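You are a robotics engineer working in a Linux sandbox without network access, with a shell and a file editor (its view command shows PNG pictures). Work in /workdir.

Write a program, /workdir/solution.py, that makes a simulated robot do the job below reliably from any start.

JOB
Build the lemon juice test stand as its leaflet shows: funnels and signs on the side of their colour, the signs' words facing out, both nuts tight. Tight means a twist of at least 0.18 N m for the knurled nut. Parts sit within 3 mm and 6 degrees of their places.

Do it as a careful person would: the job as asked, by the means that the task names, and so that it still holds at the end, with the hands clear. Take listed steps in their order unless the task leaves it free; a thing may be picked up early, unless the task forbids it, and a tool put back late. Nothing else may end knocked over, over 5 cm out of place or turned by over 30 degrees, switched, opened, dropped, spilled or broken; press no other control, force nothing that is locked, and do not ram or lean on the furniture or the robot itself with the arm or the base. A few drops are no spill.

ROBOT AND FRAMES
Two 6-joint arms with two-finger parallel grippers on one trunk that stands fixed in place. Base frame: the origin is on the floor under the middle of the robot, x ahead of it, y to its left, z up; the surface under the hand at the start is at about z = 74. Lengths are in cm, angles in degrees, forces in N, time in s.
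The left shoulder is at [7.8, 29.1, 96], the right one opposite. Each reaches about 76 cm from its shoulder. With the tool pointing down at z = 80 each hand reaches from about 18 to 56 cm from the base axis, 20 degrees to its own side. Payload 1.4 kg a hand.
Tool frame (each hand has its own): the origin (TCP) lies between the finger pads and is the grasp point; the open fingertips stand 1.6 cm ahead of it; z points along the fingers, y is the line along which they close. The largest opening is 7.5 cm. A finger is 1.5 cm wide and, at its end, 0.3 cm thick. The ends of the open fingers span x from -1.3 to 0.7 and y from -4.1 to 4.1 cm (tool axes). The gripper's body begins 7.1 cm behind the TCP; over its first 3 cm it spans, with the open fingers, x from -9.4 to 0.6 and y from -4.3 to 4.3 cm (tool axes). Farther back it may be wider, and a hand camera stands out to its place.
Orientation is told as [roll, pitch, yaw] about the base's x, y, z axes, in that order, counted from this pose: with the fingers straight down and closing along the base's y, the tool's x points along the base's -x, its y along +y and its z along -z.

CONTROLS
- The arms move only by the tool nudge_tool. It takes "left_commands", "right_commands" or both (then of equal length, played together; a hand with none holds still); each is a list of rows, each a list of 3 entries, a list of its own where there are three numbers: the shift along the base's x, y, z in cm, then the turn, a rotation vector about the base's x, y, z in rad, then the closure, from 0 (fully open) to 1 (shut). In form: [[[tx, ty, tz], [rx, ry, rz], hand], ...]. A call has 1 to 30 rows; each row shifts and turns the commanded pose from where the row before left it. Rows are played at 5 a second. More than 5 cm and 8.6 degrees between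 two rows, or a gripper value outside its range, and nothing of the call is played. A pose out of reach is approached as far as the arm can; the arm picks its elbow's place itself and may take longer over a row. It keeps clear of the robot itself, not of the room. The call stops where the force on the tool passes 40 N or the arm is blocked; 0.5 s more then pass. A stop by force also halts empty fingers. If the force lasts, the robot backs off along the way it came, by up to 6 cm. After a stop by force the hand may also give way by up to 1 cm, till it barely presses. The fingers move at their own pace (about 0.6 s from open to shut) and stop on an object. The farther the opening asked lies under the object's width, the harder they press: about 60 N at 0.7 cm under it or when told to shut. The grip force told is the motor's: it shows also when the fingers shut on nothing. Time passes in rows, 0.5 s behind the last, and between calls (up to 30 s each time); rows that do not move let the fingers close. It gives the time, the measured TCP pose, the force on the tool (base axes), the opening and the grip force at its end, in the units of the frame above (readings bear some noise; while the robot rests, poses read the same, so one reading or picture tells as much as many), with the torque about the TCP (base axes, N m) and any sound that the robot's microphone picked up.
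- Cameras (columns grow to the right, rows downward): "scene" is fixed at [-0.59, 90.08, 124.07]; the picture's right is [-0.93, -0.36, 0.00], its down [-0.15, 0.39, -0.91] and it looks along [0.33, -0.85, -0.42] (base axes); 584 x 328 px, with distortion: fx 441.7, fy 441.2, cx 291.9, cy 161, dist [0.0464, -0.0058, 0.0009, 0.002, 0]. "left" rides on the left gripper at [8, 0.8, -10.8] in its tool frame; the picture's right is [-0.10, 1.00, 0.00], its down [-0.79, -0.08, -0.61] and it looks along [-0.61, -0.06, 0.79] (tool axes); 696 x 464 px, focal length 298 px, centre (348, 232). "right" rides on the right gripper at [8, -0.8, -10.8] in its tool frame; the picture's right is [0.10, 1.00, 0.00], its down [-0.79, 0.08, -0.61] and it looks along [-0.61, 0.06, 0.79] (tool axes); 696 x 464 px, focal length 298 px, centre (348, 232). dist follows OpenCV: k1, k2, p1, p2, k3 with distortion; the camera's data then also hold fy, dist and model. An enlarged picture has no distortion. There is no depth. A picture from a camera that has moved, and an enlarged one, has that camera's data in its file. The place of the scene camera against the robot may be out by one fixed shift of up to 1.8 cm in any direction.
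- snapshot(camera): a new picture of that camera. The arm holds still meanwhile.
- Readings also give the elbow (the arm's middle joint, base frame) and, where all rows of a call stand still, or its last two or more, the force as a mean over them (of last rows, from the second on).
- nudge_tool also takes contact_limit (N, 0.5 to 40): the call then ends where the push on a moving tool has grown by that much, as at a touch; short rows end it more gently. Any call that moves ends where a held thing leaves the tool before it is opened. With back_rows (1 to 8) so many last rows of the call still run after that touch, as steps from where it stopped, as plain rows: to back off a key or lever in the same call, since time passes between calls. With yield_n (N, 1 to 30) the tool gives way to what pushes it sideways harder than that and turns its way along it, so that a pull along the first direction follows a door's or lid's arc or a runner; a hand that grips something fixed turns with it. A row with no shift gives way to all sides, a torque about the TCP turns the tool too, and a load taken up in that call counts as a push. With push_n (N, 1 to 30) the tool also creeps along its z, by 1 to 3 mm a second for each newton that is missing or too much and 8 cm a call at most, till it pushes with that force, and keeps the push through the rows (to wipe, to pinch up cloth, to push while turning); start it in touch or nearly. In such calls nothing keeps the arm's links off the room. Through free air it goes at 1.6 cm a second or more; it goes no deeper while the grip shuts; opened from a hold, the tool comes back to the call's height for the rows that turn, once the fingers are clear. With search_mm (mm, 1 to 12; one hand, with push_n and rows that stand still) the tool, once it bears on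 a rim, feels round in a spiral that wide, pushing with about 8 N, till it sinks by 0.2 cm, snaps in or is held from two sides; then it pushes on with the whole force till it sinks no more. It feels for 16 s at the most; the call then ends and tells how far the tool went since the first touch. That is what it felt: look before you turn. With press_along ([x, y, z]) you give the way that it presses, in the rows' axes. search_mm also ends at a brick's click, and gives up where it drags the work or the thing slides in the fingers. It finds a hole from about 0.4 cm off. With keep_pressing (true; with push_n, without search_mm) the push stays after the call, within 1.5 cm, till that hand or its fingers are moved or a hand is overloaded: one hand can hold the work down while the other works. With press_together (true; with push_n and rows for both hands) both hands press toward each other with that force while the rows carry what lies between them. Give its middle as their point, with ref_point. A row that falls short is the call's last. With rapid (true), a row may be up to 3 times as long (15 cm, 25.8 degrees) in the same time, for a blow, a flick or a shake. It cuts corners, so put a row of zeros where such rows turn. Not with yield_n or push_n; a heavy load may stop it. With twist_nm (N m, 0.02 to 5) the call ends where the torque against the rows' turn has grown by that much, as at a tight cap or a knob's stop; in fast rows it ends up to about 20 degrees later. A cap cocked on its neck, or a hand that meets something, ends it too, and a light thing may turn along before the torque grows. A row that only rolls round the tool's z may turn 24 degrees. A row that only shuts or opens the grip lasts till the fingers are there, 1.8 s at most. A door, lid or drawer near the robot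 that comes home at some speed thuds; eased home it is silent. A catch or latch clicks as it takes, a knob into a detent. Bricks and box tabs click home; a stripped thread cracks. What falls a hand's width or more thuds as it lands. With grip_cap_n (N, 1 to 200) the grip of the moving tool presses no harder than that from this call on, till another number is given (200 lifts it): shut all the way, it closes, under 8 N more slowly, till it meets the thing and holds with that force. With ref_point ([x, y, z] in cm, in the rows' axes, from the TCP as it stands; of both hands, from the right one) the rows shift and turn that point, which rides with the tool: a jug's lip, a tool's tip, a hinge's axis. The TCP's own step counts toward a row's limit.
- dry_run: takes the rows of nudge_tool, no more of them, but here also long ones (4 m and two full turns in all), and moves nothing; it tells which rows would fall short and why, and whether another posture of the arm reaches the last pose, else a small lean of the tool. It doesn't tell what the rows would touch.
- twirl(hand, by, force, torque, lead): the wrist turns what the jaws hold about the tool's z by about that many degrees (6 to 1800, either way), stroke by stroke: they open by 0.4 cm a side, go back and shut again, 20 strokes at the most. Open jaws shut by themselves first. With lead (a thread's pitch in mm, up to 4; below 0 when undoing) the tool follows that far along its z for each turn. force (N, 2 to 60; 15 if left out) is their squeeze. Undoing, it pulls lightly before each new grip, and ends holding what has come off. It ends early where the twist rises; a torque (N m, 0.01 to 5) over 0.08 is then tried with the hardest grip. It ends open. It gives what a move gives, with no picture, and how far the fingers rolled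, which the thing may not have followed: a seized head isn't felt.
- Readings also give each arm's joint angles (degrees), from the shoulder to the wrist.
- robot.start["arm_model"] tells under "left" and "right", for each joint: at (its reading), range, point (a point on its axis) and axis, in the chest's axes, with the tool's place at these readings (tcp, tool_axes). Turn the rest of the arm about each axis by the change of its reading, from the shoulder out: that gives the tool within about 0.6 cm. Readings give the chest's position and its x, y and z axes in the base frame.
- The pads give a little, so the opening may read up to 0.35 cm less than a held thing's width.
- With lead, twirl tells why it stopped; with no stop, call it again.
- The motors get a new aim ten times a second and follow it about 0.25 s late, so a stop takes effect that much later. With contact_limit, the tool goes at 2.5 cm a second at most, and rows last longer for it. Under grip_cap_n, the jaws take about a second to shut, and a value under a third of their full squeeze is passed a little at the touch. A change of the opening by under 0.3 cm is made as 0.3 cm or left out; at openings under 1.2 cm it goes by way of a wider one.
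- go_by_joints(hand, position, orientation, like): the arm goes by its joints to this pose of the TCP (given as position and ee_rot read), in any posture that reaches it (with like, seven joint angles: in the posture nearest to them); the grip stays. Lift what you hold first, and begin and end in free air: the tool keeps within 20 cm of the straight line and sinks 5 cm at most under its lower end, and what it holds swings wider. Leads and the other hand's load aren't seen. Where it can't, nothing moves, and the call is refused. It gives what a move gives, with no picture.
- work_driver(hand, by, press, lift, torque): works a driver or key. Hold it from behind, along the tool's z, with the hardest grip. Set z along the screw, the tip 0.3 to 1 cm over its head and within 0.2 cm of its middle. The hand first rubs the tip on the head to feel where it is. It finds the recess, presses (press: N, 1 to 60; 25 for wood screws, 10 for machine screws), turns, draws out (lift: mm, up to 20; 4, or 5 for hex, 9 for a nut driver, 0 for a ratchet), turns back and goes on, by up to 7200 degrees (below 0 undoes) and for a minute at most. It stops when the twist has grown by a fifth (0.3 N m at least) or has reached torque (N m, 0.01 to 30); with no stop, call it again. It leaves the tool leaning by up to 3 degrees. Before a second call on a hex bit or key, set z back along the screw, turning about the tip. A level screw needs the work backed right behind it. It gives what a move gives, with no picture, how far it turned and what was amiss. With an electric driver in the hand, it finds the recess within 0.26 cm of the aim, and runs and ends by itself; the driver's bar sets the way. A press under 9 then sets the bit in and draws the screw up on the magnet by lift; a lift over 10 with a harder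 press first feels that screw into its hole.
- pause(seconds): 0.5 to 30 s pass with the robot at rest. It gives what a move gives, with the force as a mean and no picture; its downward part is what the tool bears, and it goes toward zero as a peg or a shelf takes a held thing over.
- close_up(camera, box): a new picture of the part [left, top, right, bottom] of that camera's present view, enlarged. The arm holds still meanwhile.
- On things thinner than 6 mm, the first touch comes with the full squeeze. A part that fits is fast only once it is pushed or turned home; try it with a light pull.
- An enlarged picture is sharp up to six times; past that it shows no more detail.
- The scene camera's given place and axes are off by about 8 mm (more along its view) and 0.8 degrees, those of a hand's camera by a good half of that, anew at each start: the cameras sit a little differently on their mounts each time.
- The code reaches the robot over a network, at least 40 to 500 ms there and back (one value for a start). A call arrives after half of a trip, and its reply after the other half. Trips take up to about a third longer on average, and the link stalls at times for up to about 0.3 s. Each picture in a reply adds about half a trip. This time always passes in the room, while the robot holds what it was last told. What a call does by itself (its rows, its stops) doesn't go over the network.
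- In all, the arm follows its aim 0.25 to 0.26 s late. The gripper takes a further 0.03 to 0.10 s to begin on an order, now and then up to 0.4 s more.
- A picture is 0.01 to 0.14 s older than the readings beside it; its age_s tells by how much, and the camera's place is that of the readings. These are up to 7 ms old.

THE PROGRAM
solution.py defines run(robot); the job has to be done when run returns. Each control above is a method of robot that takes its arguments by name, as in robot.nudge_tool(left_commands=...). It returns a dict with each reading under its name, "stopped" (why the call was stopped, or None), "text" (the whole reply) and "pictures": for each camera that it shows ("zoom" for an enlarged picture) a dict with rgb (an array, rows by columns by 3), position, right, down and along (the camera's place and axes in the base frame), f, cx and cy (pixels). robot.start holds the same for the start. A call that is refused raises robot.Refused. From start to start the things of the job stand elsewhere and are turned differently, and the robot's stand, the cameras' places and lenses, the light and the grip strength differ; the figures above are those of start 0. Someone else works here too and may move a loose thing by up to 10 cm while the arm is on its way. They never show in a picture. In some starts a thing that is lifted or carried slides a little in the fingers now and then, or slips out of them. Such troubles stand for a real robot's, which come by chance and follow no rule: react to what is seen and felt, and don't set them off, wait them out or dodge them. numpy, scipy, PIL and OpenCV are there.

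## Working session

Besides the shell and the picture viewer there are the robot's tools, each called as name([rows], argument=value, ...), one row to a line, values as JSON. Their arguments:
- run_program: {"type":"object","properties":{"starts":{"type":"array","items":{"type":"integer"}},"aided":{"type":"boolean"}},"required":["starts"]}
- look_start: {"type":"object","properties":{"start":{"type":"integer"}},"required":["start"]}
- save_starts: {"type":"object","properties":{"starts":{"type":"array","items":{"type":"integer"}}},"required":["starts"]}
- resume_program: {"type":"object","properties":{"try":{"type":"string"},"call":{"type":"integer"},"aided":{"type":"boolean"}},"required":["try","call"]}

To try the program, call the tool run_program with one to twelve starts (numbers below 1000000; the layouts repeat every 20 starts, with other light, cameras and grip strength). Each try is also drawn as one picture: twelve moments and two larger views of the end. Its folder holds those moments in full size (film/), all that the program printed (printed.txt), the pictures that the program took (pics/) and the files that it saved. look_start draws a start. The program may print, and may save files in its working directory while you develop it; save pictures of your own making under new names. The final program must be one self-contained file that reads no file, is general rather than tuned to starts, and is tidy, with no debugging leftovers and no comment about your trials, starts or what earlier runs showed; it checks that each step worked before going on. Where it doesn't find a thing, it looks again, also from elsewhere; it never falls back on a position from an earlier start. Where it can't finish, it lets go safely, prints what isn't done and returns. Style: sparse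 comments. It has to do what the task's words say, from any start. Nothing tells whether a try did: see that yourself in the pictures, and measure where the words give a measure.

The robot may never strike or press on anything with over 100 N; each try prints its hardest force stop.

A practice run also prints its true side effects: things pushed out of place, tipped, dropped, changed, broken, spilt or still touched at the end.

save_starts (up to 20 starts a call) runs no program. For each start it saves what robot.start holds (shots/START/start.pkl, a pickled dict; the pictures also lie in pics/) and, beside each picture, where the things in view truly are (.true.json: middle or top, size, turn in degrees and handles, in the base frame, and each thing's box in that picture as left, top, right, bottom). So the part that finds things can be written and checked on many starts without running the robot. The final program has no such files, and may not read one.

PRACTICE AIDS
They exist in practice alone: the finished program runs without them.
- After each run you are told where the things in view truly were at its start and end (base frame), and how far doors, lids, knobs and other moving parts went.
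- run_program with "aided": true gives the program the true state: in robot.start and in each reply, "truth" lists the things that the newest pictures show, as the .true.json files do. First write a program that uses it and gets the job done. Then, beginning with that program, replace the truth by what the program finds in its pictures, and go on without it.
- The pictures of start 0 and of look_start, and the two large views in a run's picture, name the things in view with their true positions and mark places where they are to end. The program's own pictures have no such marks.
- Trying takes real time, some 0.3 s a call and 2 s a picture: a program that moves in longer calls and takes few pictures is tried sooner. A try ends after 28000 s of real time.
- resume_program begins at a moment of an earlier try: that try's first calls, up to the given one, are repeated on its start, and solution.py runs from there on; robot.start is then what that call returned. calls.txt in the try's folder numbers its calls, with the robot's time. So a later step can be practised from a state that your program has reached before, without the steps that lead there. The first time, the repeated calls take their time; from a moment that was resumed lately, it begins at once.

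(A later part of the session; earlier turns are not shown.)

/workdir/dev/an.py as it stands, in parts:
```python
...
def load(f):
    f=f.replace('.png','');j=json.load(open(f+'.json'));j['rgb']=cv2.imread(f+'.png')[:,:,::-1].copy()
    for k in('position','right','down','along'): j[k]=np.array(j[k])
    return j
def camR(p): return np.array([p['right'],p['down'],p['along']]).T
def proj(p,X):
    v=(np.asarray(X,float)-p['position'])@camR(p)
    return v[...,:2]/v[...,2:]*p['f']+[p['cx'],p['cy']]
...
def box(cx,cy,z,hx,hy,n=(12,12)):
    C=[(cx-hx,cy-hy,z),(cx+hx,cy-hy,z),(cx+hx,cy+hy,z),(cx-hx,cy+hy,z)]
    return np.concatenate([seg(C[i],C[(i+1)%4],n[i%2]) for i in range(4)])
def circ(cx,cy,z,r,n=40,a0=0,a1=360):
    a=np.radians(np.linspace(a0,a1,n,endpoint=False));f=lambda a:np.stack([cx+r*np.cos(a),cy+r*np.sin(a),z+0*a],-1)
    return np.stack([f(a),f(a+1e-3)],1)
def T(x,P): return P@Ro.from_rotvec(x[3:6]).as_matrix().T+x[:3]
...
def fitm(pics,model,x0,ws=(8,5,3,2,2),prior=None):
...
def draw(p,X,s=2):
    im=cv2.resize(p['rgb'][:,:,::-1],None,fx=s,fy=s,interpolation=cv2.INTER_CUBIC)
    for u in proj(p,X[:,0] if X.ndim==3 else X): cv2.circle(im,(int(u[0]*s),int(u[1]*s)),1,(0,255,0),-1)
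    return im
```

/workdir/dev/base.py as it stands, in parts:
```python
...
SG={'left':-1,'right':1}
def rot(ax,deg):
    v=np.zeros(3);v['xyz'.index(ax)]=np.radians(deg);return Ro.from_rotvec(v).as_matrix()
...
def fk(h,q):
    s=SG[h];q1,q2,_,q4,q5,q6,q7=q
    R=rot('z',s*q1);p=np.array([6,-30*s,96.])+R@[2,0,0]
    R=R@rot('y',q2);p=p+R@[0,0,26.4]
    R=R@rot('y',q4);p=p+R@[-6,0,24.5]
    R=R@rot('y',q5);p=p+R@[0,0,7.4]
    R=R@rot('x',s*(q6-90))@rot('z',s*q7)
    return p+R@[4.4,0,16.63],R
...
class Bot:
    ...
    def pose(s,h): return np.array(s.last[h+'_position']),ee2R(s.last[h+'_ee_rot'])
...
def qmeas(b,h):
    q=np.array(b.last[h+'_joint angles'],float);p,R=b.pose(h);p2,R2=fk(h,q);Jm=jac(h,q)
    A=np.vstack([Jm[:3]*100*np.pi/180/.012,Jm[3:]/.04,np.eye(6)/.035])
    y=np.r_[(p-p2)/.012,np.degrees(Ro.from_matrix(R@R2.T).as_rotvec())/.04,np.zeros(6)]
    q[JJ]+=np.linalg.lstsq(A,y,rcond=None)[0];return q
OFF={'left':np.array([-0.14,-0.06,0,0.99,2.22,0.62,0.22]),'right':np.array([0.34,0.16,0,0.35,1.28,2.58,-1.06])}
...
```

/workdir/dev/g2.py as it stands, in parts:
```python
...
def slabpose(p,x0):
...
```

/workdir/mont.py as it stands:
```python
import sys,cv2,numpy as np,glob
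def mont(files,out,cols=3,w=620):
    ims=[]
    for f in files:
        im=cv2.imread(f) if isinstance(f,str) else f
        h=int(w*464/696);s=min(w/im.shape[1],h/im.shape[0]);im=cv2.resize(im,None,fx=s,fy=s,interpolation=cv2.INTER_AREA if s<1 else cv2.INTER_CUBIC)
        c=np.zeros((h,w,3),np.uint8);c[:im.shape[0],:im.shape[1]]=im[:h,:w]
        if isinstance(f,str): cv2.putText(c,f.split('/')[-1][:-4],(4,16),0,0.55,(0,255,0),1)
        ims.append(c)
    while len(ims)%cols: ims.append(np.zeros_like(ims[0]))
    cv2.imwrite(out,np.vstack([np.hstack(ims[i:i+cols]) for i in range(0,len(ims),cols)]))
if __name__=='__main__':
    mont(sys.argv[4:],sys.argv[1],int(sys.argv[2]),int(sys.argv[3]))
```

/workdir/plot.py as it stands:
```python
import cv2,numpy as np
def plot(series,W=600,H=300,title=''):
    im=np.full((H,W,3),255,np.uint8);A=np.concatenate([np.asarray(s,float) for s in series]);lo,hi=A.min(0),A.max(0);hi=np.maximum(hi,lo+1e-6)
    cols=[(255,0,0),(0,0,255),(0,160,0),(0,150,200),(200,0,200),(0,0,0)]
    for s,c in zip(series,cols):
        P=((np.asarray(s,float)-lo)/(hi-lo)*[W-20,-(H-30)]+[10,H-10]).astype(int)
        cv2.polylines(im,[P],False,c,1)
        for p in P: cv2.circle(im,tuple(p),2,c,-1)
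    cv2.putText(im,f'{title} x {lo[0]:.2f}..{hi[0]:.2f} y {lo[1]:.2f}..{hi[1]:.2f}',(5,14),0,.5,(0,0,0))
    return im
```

View /workdir/v/a.png

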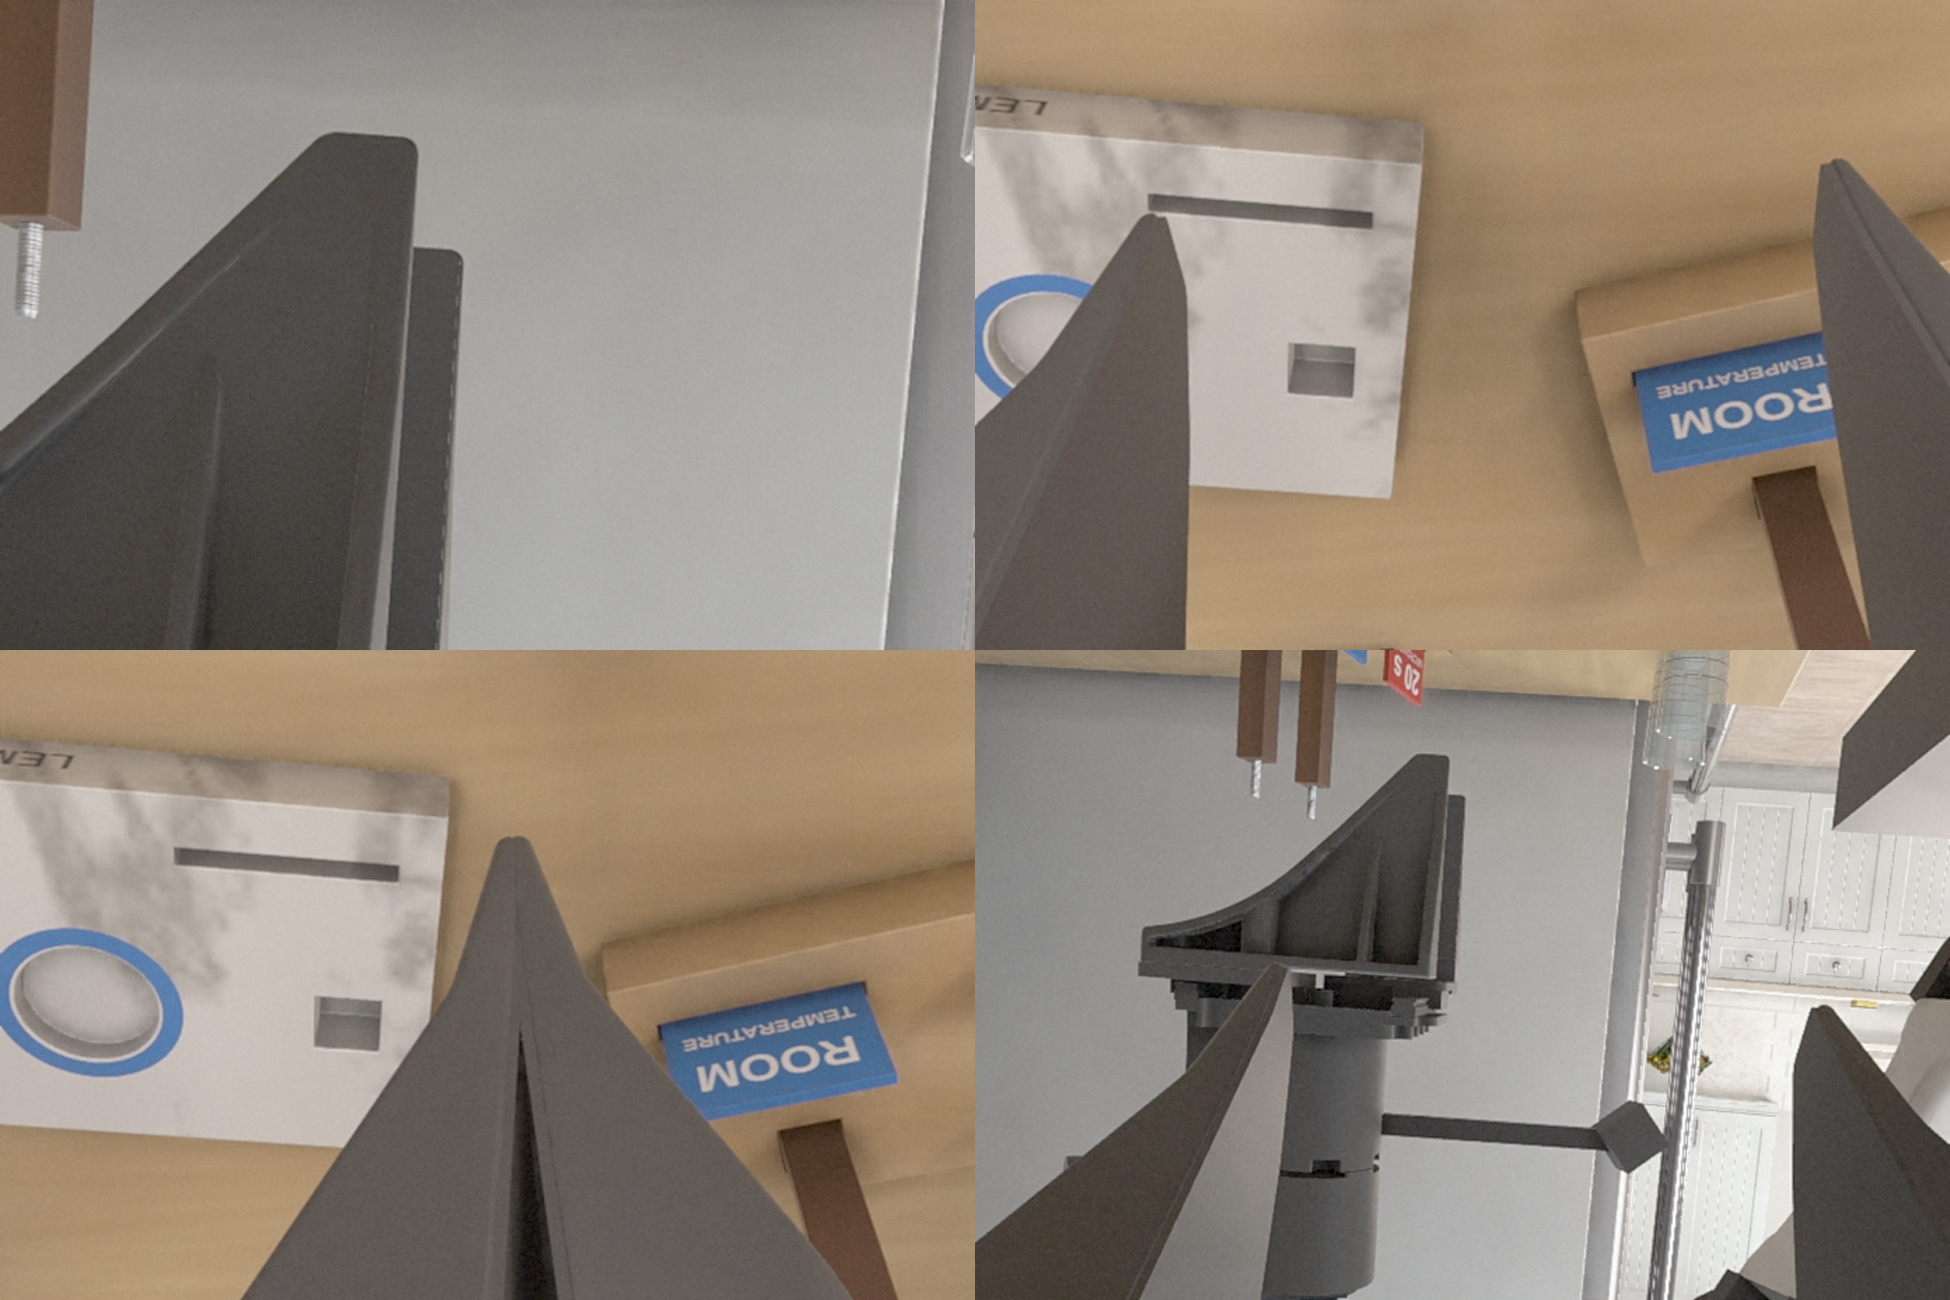

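```bash
cd /workdir; python3 -c "
from dev.an import *
L=pickle.load(open('runs/011_start0/log.pkl','rb'))
class B: pass
CO={'left':([-0.35,-0.61,0.37],[0.22,0.17,0.02]),'right':([-0.28,-0.72,-0.53],[0.67,0.54,-0.69])}
ims=[]
for i,(n,kw,r,cmd) in enumerate(L):
    if 'left_position' in r: last=r
    if n=='snapshot':
        h=kw['camera'];p=dict(r['pictures'][h]);b=Bot.__new__(Bot);b.last=last
        q=qmeas(b,h);P,R=fk(h,q);mp=R.T@(p['position']-P);mR=R.T@camR(p)
        P,R=fk(h,q+OFF[h]);cR=R@mR@Ro.from_rotvec(np.radians(CO[h][1])).as_matrix();p['position']=P+R@(mp+CO[h][0]);p['right'],p['down'],p['along']=cR.T
        w=last[h+'_grip_width']/2
        X=np.concatenate([circ(27.2,35.1,81.6,2.2)[:,0],circ(36.3,-21.1,74.9,4.3)[:,0],circ(53.4,-21.8,79.4,4.25)[:,0]]+[np.array([[.6,s*w,z] for s in(1,-1) for z in np.arange(-2,1.7,.4)])@R.T+P])
        ims.append(draw(p,X));print(P,last[h+'_position'])
mont([ims[i] for i in (0,2,3,6)],'v/a.png',2,900)
"
```

```text
[ 36.19 -21.03  76.95] [36.84, -20.16, 77.25]
[ 35.92 -21.2   89.11] [36.49, -20.36, 89.45]
[ 49.47 -19.9   82.65] [50.14, -19.13, 82.98]
[ 49.63 -19.92  76.88] [50.33, -19.14, 77.19]
[ 48.95 -19.98  87.78] [49.58, -19.22, 88.09]
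[27.11 35.72 90.78] [28.61, 35.86, 91.2]
[27.16 35.62 80.44] [28.83, 35.79, 80.74]
[26.8  35.64 94.23] [28.24, 35.77, 94.6]
[35.11 23.92 82.49] [36.63, 23.38, 82.79]
[37.89 23.47 79.57] [39.44, 22.91, 79.96]
```

View /workdir/v/a.png

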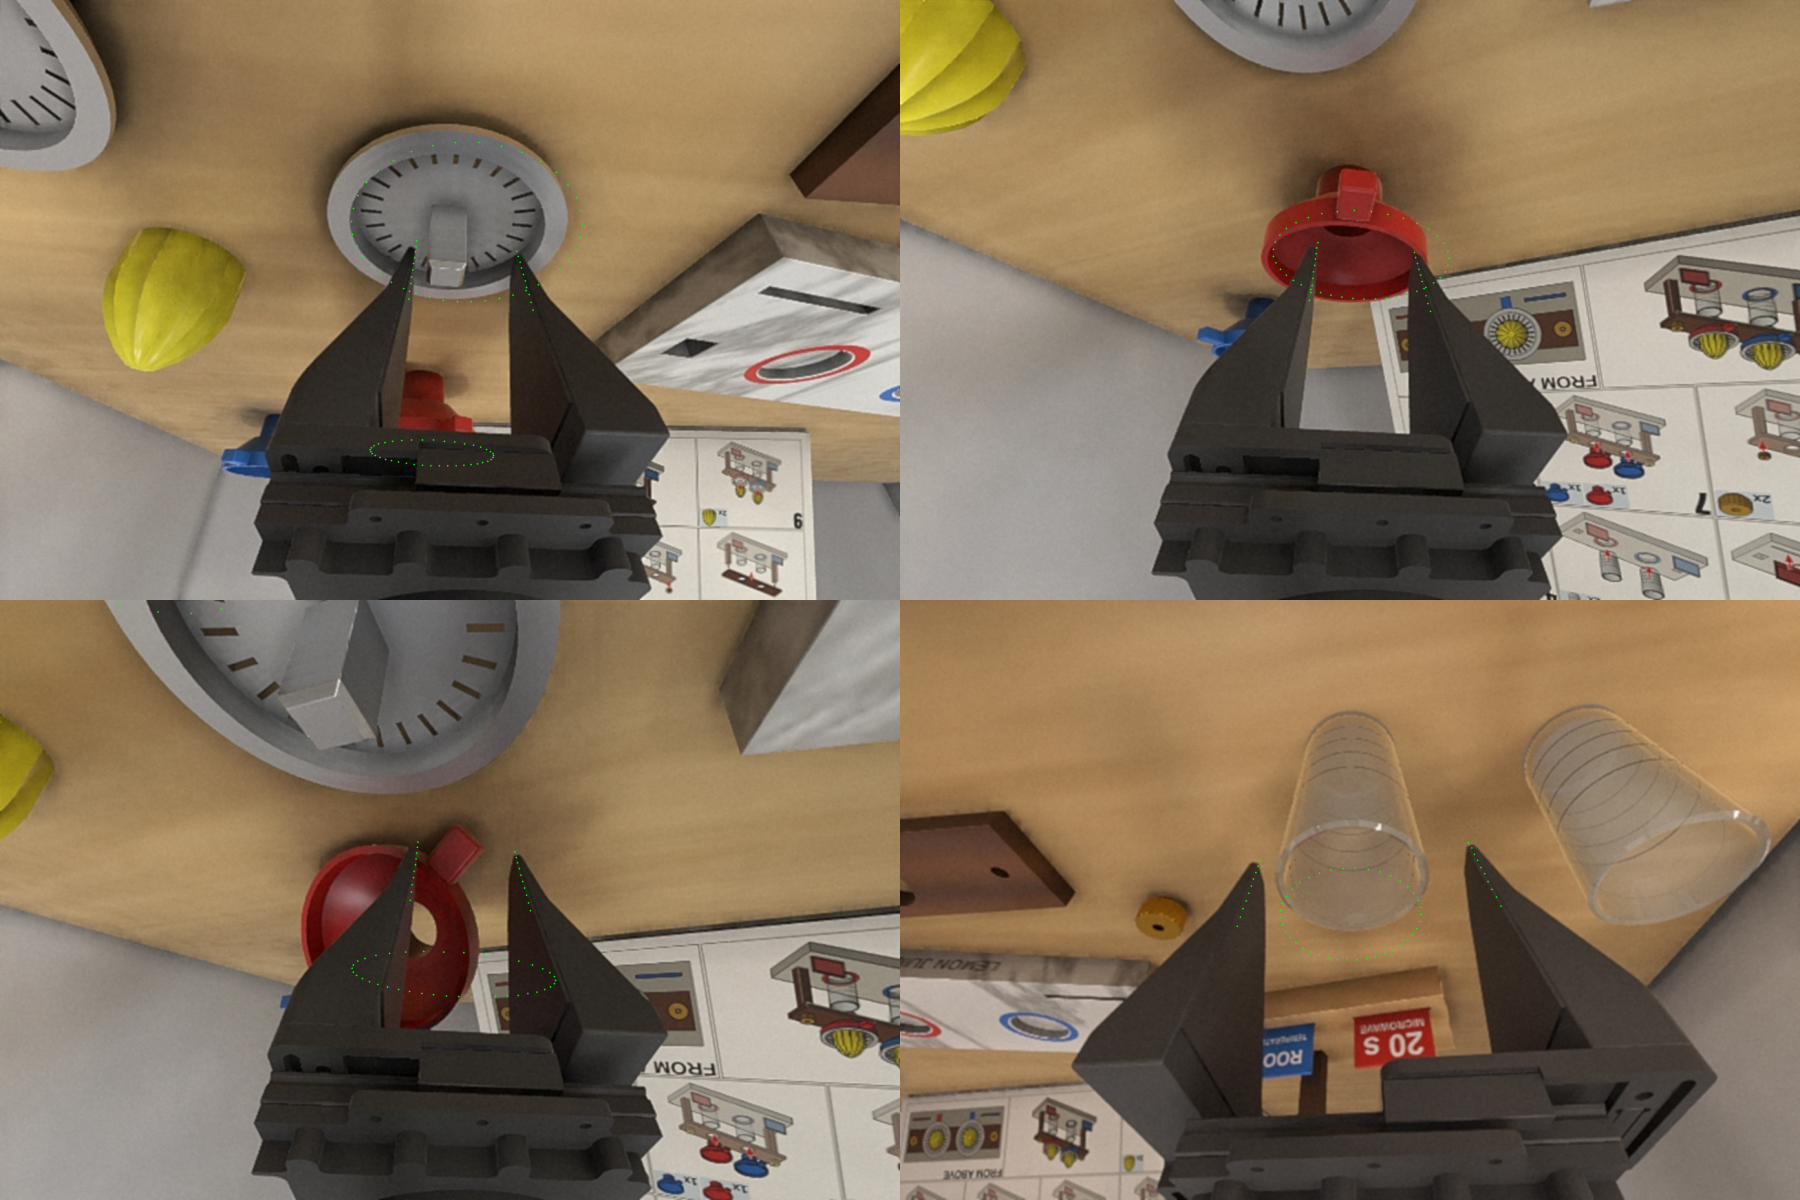

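```bash
cd /workdir; cat > dev/g4.py <<'E'
from g2 import *
CO={'left':([-0.35,-0.61,0.37],[0.22,0.17,0.02]),'right':([-0.28,-0.72,-0.53],[0.67,0.54,-0.69])}
for run in ('004','010','011','009'):
  L=pickle.load(open(glob.glob(f'runs/{run}*/log.pkl')[0],'rb'))
  for i,(n,kw,r,cmd) in enumerate(L):
    if 'left_position' in r: last=r
    for h in (SG if n=='start' else [kw['camera']] if n=='snapshot' else []):
        p=dict(r['pictures'][h]);b=Bot.__new__(Bot);b.last=last
        q=qmeas(b,h);P,R=fk(h,q);mp=R.T@(p['position']-P);mR=R.T@camR(p)
        P,R=fk(h,q+OFF[h]);cR=R@mR@Ro.from_rotvec(np.radians(CO[h][1])).as_matrix();p['position']=P+R@(mp+CO[h][0]);p['right'],p['down'],p['along']=cR.T
        x0=np.r_[44,4,76.2,0,0,np.radians(-101)]
        u=proj(p,T(x0,np.array([[5,1,0],[-5,1,0]])))
        if (u>0).all() and (u[:,0]<690).all() and (u[:,1]<215).all():
            x,e=slabpose(p,x0);print(run,h,q,x[:3]-x0[:3],Ro.from_rotvec(x[3:]).as_euler('xyz',degrees=True),round(e,2))
E
python3 dev/g4.py
```

```text
004 left [33.66 47.27  0.   48.48 82.89 88.89 23.28] [-1.33  0.09 -0.05] [  -0.38    0.16 -101.13] 0.2
004 left [ 34.79  15.9    0.   104.48  41.42  90.71   5.89] [-1.24 -0.05  0.07] [   0.22    0.15 -100.95] 0.2
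004 left [-3.85 41.16  0.   50.72 84.99 90.06 -3.22] [-1.57  0.56 -0.48] [  -1.03    0.39 -101.02] 0.06
010 left [33.28 50.09  0.   62.89 54.59 92.9  21.82] [-1.23 -0.08 -0.08] [  -0.13    0.04 -101.08] 0.09
010 left [33.34 54.49  0.   69.47 43.28 92.91 21.89] [-1.3  -0.11 -0.06] [  -0.28    0.1  -100.99] 0.1
011 right [ 17.07   4.1    0.   120.18  35.48  94.29  20.21] [-0.42 -0.76 -0.46] [  -0.4    -0.56 -100.86] 0.06
009 right [ -2.02 -12.69   0.   123.41  57.91  43.   -77.  ] [-0.44 -0.62 -0.16] [   0.24   -0.25 -100.91] 0.16
009 right [ -2.02 -12.69   0.   123.41  57.91  43.   -77.  ] [-0.44 -0.61 -0.17] [   0.23   -0.23 -100.91] 0.16
009 right [ -2.09 -12.77   0.   123.4   57.89  43.   -77.01] [-0.44 -0.61 -0.18] [   0.2    -0.26 -100.93] 0.14
009 right [ -2.09 -12.77   0.   123.4   57.89  43.   -77.01] [-0.45 -0.63 -0.16] [   0.18   -0.27 -100.87] 0.17
009 right [ -2.11 -12.79   0.   123.27  57.86  43.01 -77.02] [-0.46 -0.62 -0.17] [   0.22   -0.26 -100.89] 0.18
009 right [ -2.11 -12.79   0.   123.27  57.86  43.01 -77.02] [-0.46 -0.62 -0.17] [   0.21   -0.25 -100.89] 0.17
009 right [ -2.2  -13.02   0.   123.06  57.71  42.97 -77.17] [-0.46 -0.59 -0.23] [   0.18   -0.27 -100.84] 0.16
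009 right [ -2.2  -13.02   0.   123.06  57.71  42.97 -77.17] [-0.47 -0.6  -0.23] [   0.19   -0.29 -100.86] 0.17
009 left [ -1.17 -12.2    0.   122.5   57.48  45.11 -78.11] [-1.43  0.06 -0.09] [  -0.05    0.29 -100.83] 0.13
009 left [ -1.17 -12.23   0.   122.57  57.4   45.06 -78.09] [-1.43  0.08 -0.09] [  -0.05    0.29 -100.84] 0.13
```

```bash
cd /workdir
cat > dev/g5.py <<'E'
from g2 import *
CO={'left':([-0.35,-0.61,0.37],[0.22,0.17,0.02],[1.3,0,0]),'right':([-0.28,-0.72,-0.53],[0.67,0.54,-0.69],[.45,.65,.2])}
def calpics(run):
  L=pickle.load(open(glob.glob(f'runs/{run}*/log.pkl')[0],'rb'));out=[]
  for i,(n,kw,r,cmd) in enumerate(L):
    if 'left_position' in r: last=r
    if n in('snapshot','close_up'):
        h=kw['camera'];p=dict(list(r['pictures'].values())[0]);b=Bot.__new__(Bot);b.last=last
        q=qmeas(b,h);P,R=fk(h,q);mp=R.T@(p['position']-P);mR=R.T@camR(p)
        P,R=fk(h,q+OFF[h]);cR=R@mR@Ro.from_rotvec(np.radians(CO[h][1])).as_matrix();p['position']=P+R@(mp+CO[h][0])+CO[h][2];p['right'],p['down'],p['along']=cR.T
        out.append(p)
  return out
def side(p,c,W,H,S,z0=74):
    d=np.r_[c[:2],0]-p['position'];d[2]=0;d/=np.linalg.norm(d);e=np.cross(d,[0,0,1])
    A,B=np.meshgrid(np.arange(-W/2,W/2,1/S),np.arange(H,-1,-1/S));X=np.r_[c[:2],z0]+A[...,None]*e+B[...,None]*[0,0,1]
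    u=proj(p,X).astype(np.float32)-.5;im=cv2.remap((255*(p['rgb'][:,:,::-1]/255.)**.7).astype(np.uint8),u[...,0],u[...,1],cv2.INTER_CUBIC)
    for i in range(-int(W/2),int(W/2)+1):
        for k in range(0,int(H)+1): cv2.circle(im,(int((i+W/2)*S),int((H-k)*S)),1 if i and k else 2,(0,255,0),-1)
    return im
if __name__=='__main__':
    P=calpics('004')[1::2]
    def fit(name,idx,c,model,g,ws=(14,10,6,4,3,2)):
        ps=[P[i] for i in idx];n=len(ps)
        def M(x): return [model(x[3*n:],p,c+x[3*k:3*k+3])+c+x[3*k:3*k+3] for k,p in enumerate(ps)]
        x,e=fitm(ps,M,np.r_[np.zeros(3*n),g],ws,prior=lambda x:x[:3*n]*3)
        print(name,x[:3*n],x[3*n:].round(3).tolist(),round(e,2));return [draw(p,X,1) for p,X in zip(ps,M(x))]
    ims=[]
    ims+=fit('sieve',[0,1],np.array([36.3,-21.1,74]),lambda g,p,c:np.concatenate([circ(0,0,g[0],4.3,60),circ(0,0,g[0],g[1],60),box(0,0,0,g[2],g[2],(6,6))@rot('z',177).T+[0,0,3.2]*np.ones((24,2,1))]),[1,3.5,.5])
    ims+=fit('funnel',[4,5,6],np.array([53.4,-21.8,74])+rot('z',-118)@[0,.95,0],lambda g,p,c:np.concatenate([circ(0,0,5.4,g[0],60),circ(0,0,5.4,g[1],60)]),[4.25,3.9])
    ims+=fit('glass',[11],np.array([27.2,35.1,74]),lambda g,p,c:np.concatenate([circ(0,0,7.6,2.2,60),circ(0,0,7.6,g[0],60),circ(0,0,0,g[1],30,100,260)]),[2,1.9])
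    ims+=fit('nut',[12,13],np.array([35.6,23.3,74]),lambda g,p,c:np.concatenate([circ(0,0,1.6,g[0],60),circ(0,0,1.6,g[1],30),circ(0,0,0,g[2],30,100,260)]),[1.2,.33,1.25],(30,20,14,8,4,3))
    ims+=[side(P[6],np.array([53.4,-21.8,74])+rot('z',-118)@[0,.95,0],12,7,55),side(P[3],np.array([40.6,-33.1]),9,6,65),side(P[1],np.array([36.3,-21.1]),10,6,65),side(P[10],np.array([53.3,29.5]),12,15,30)]
    mont(ims,'v/a.png',3,640)
E
python3 dev/g5.py
```

```text
sieve [-0.09 -0.15 -0.07 -0.04  0.05 -0.  ] [1.285, 3.54, 0.506] 0.31
funnel [-0.08  0.08 -0.03  0.05  0.2  -0.   -0.57 -0.07  0.25] [3.896, 3.896] 0.34
glass [ 0.1   0.38 -1.41] [2.2, 1.786] 0.7
nut [ 3.39  0.04 -8.73  5.29 -0.83 -7.34] [1.622, 0.451, 1.694] 0.26
```

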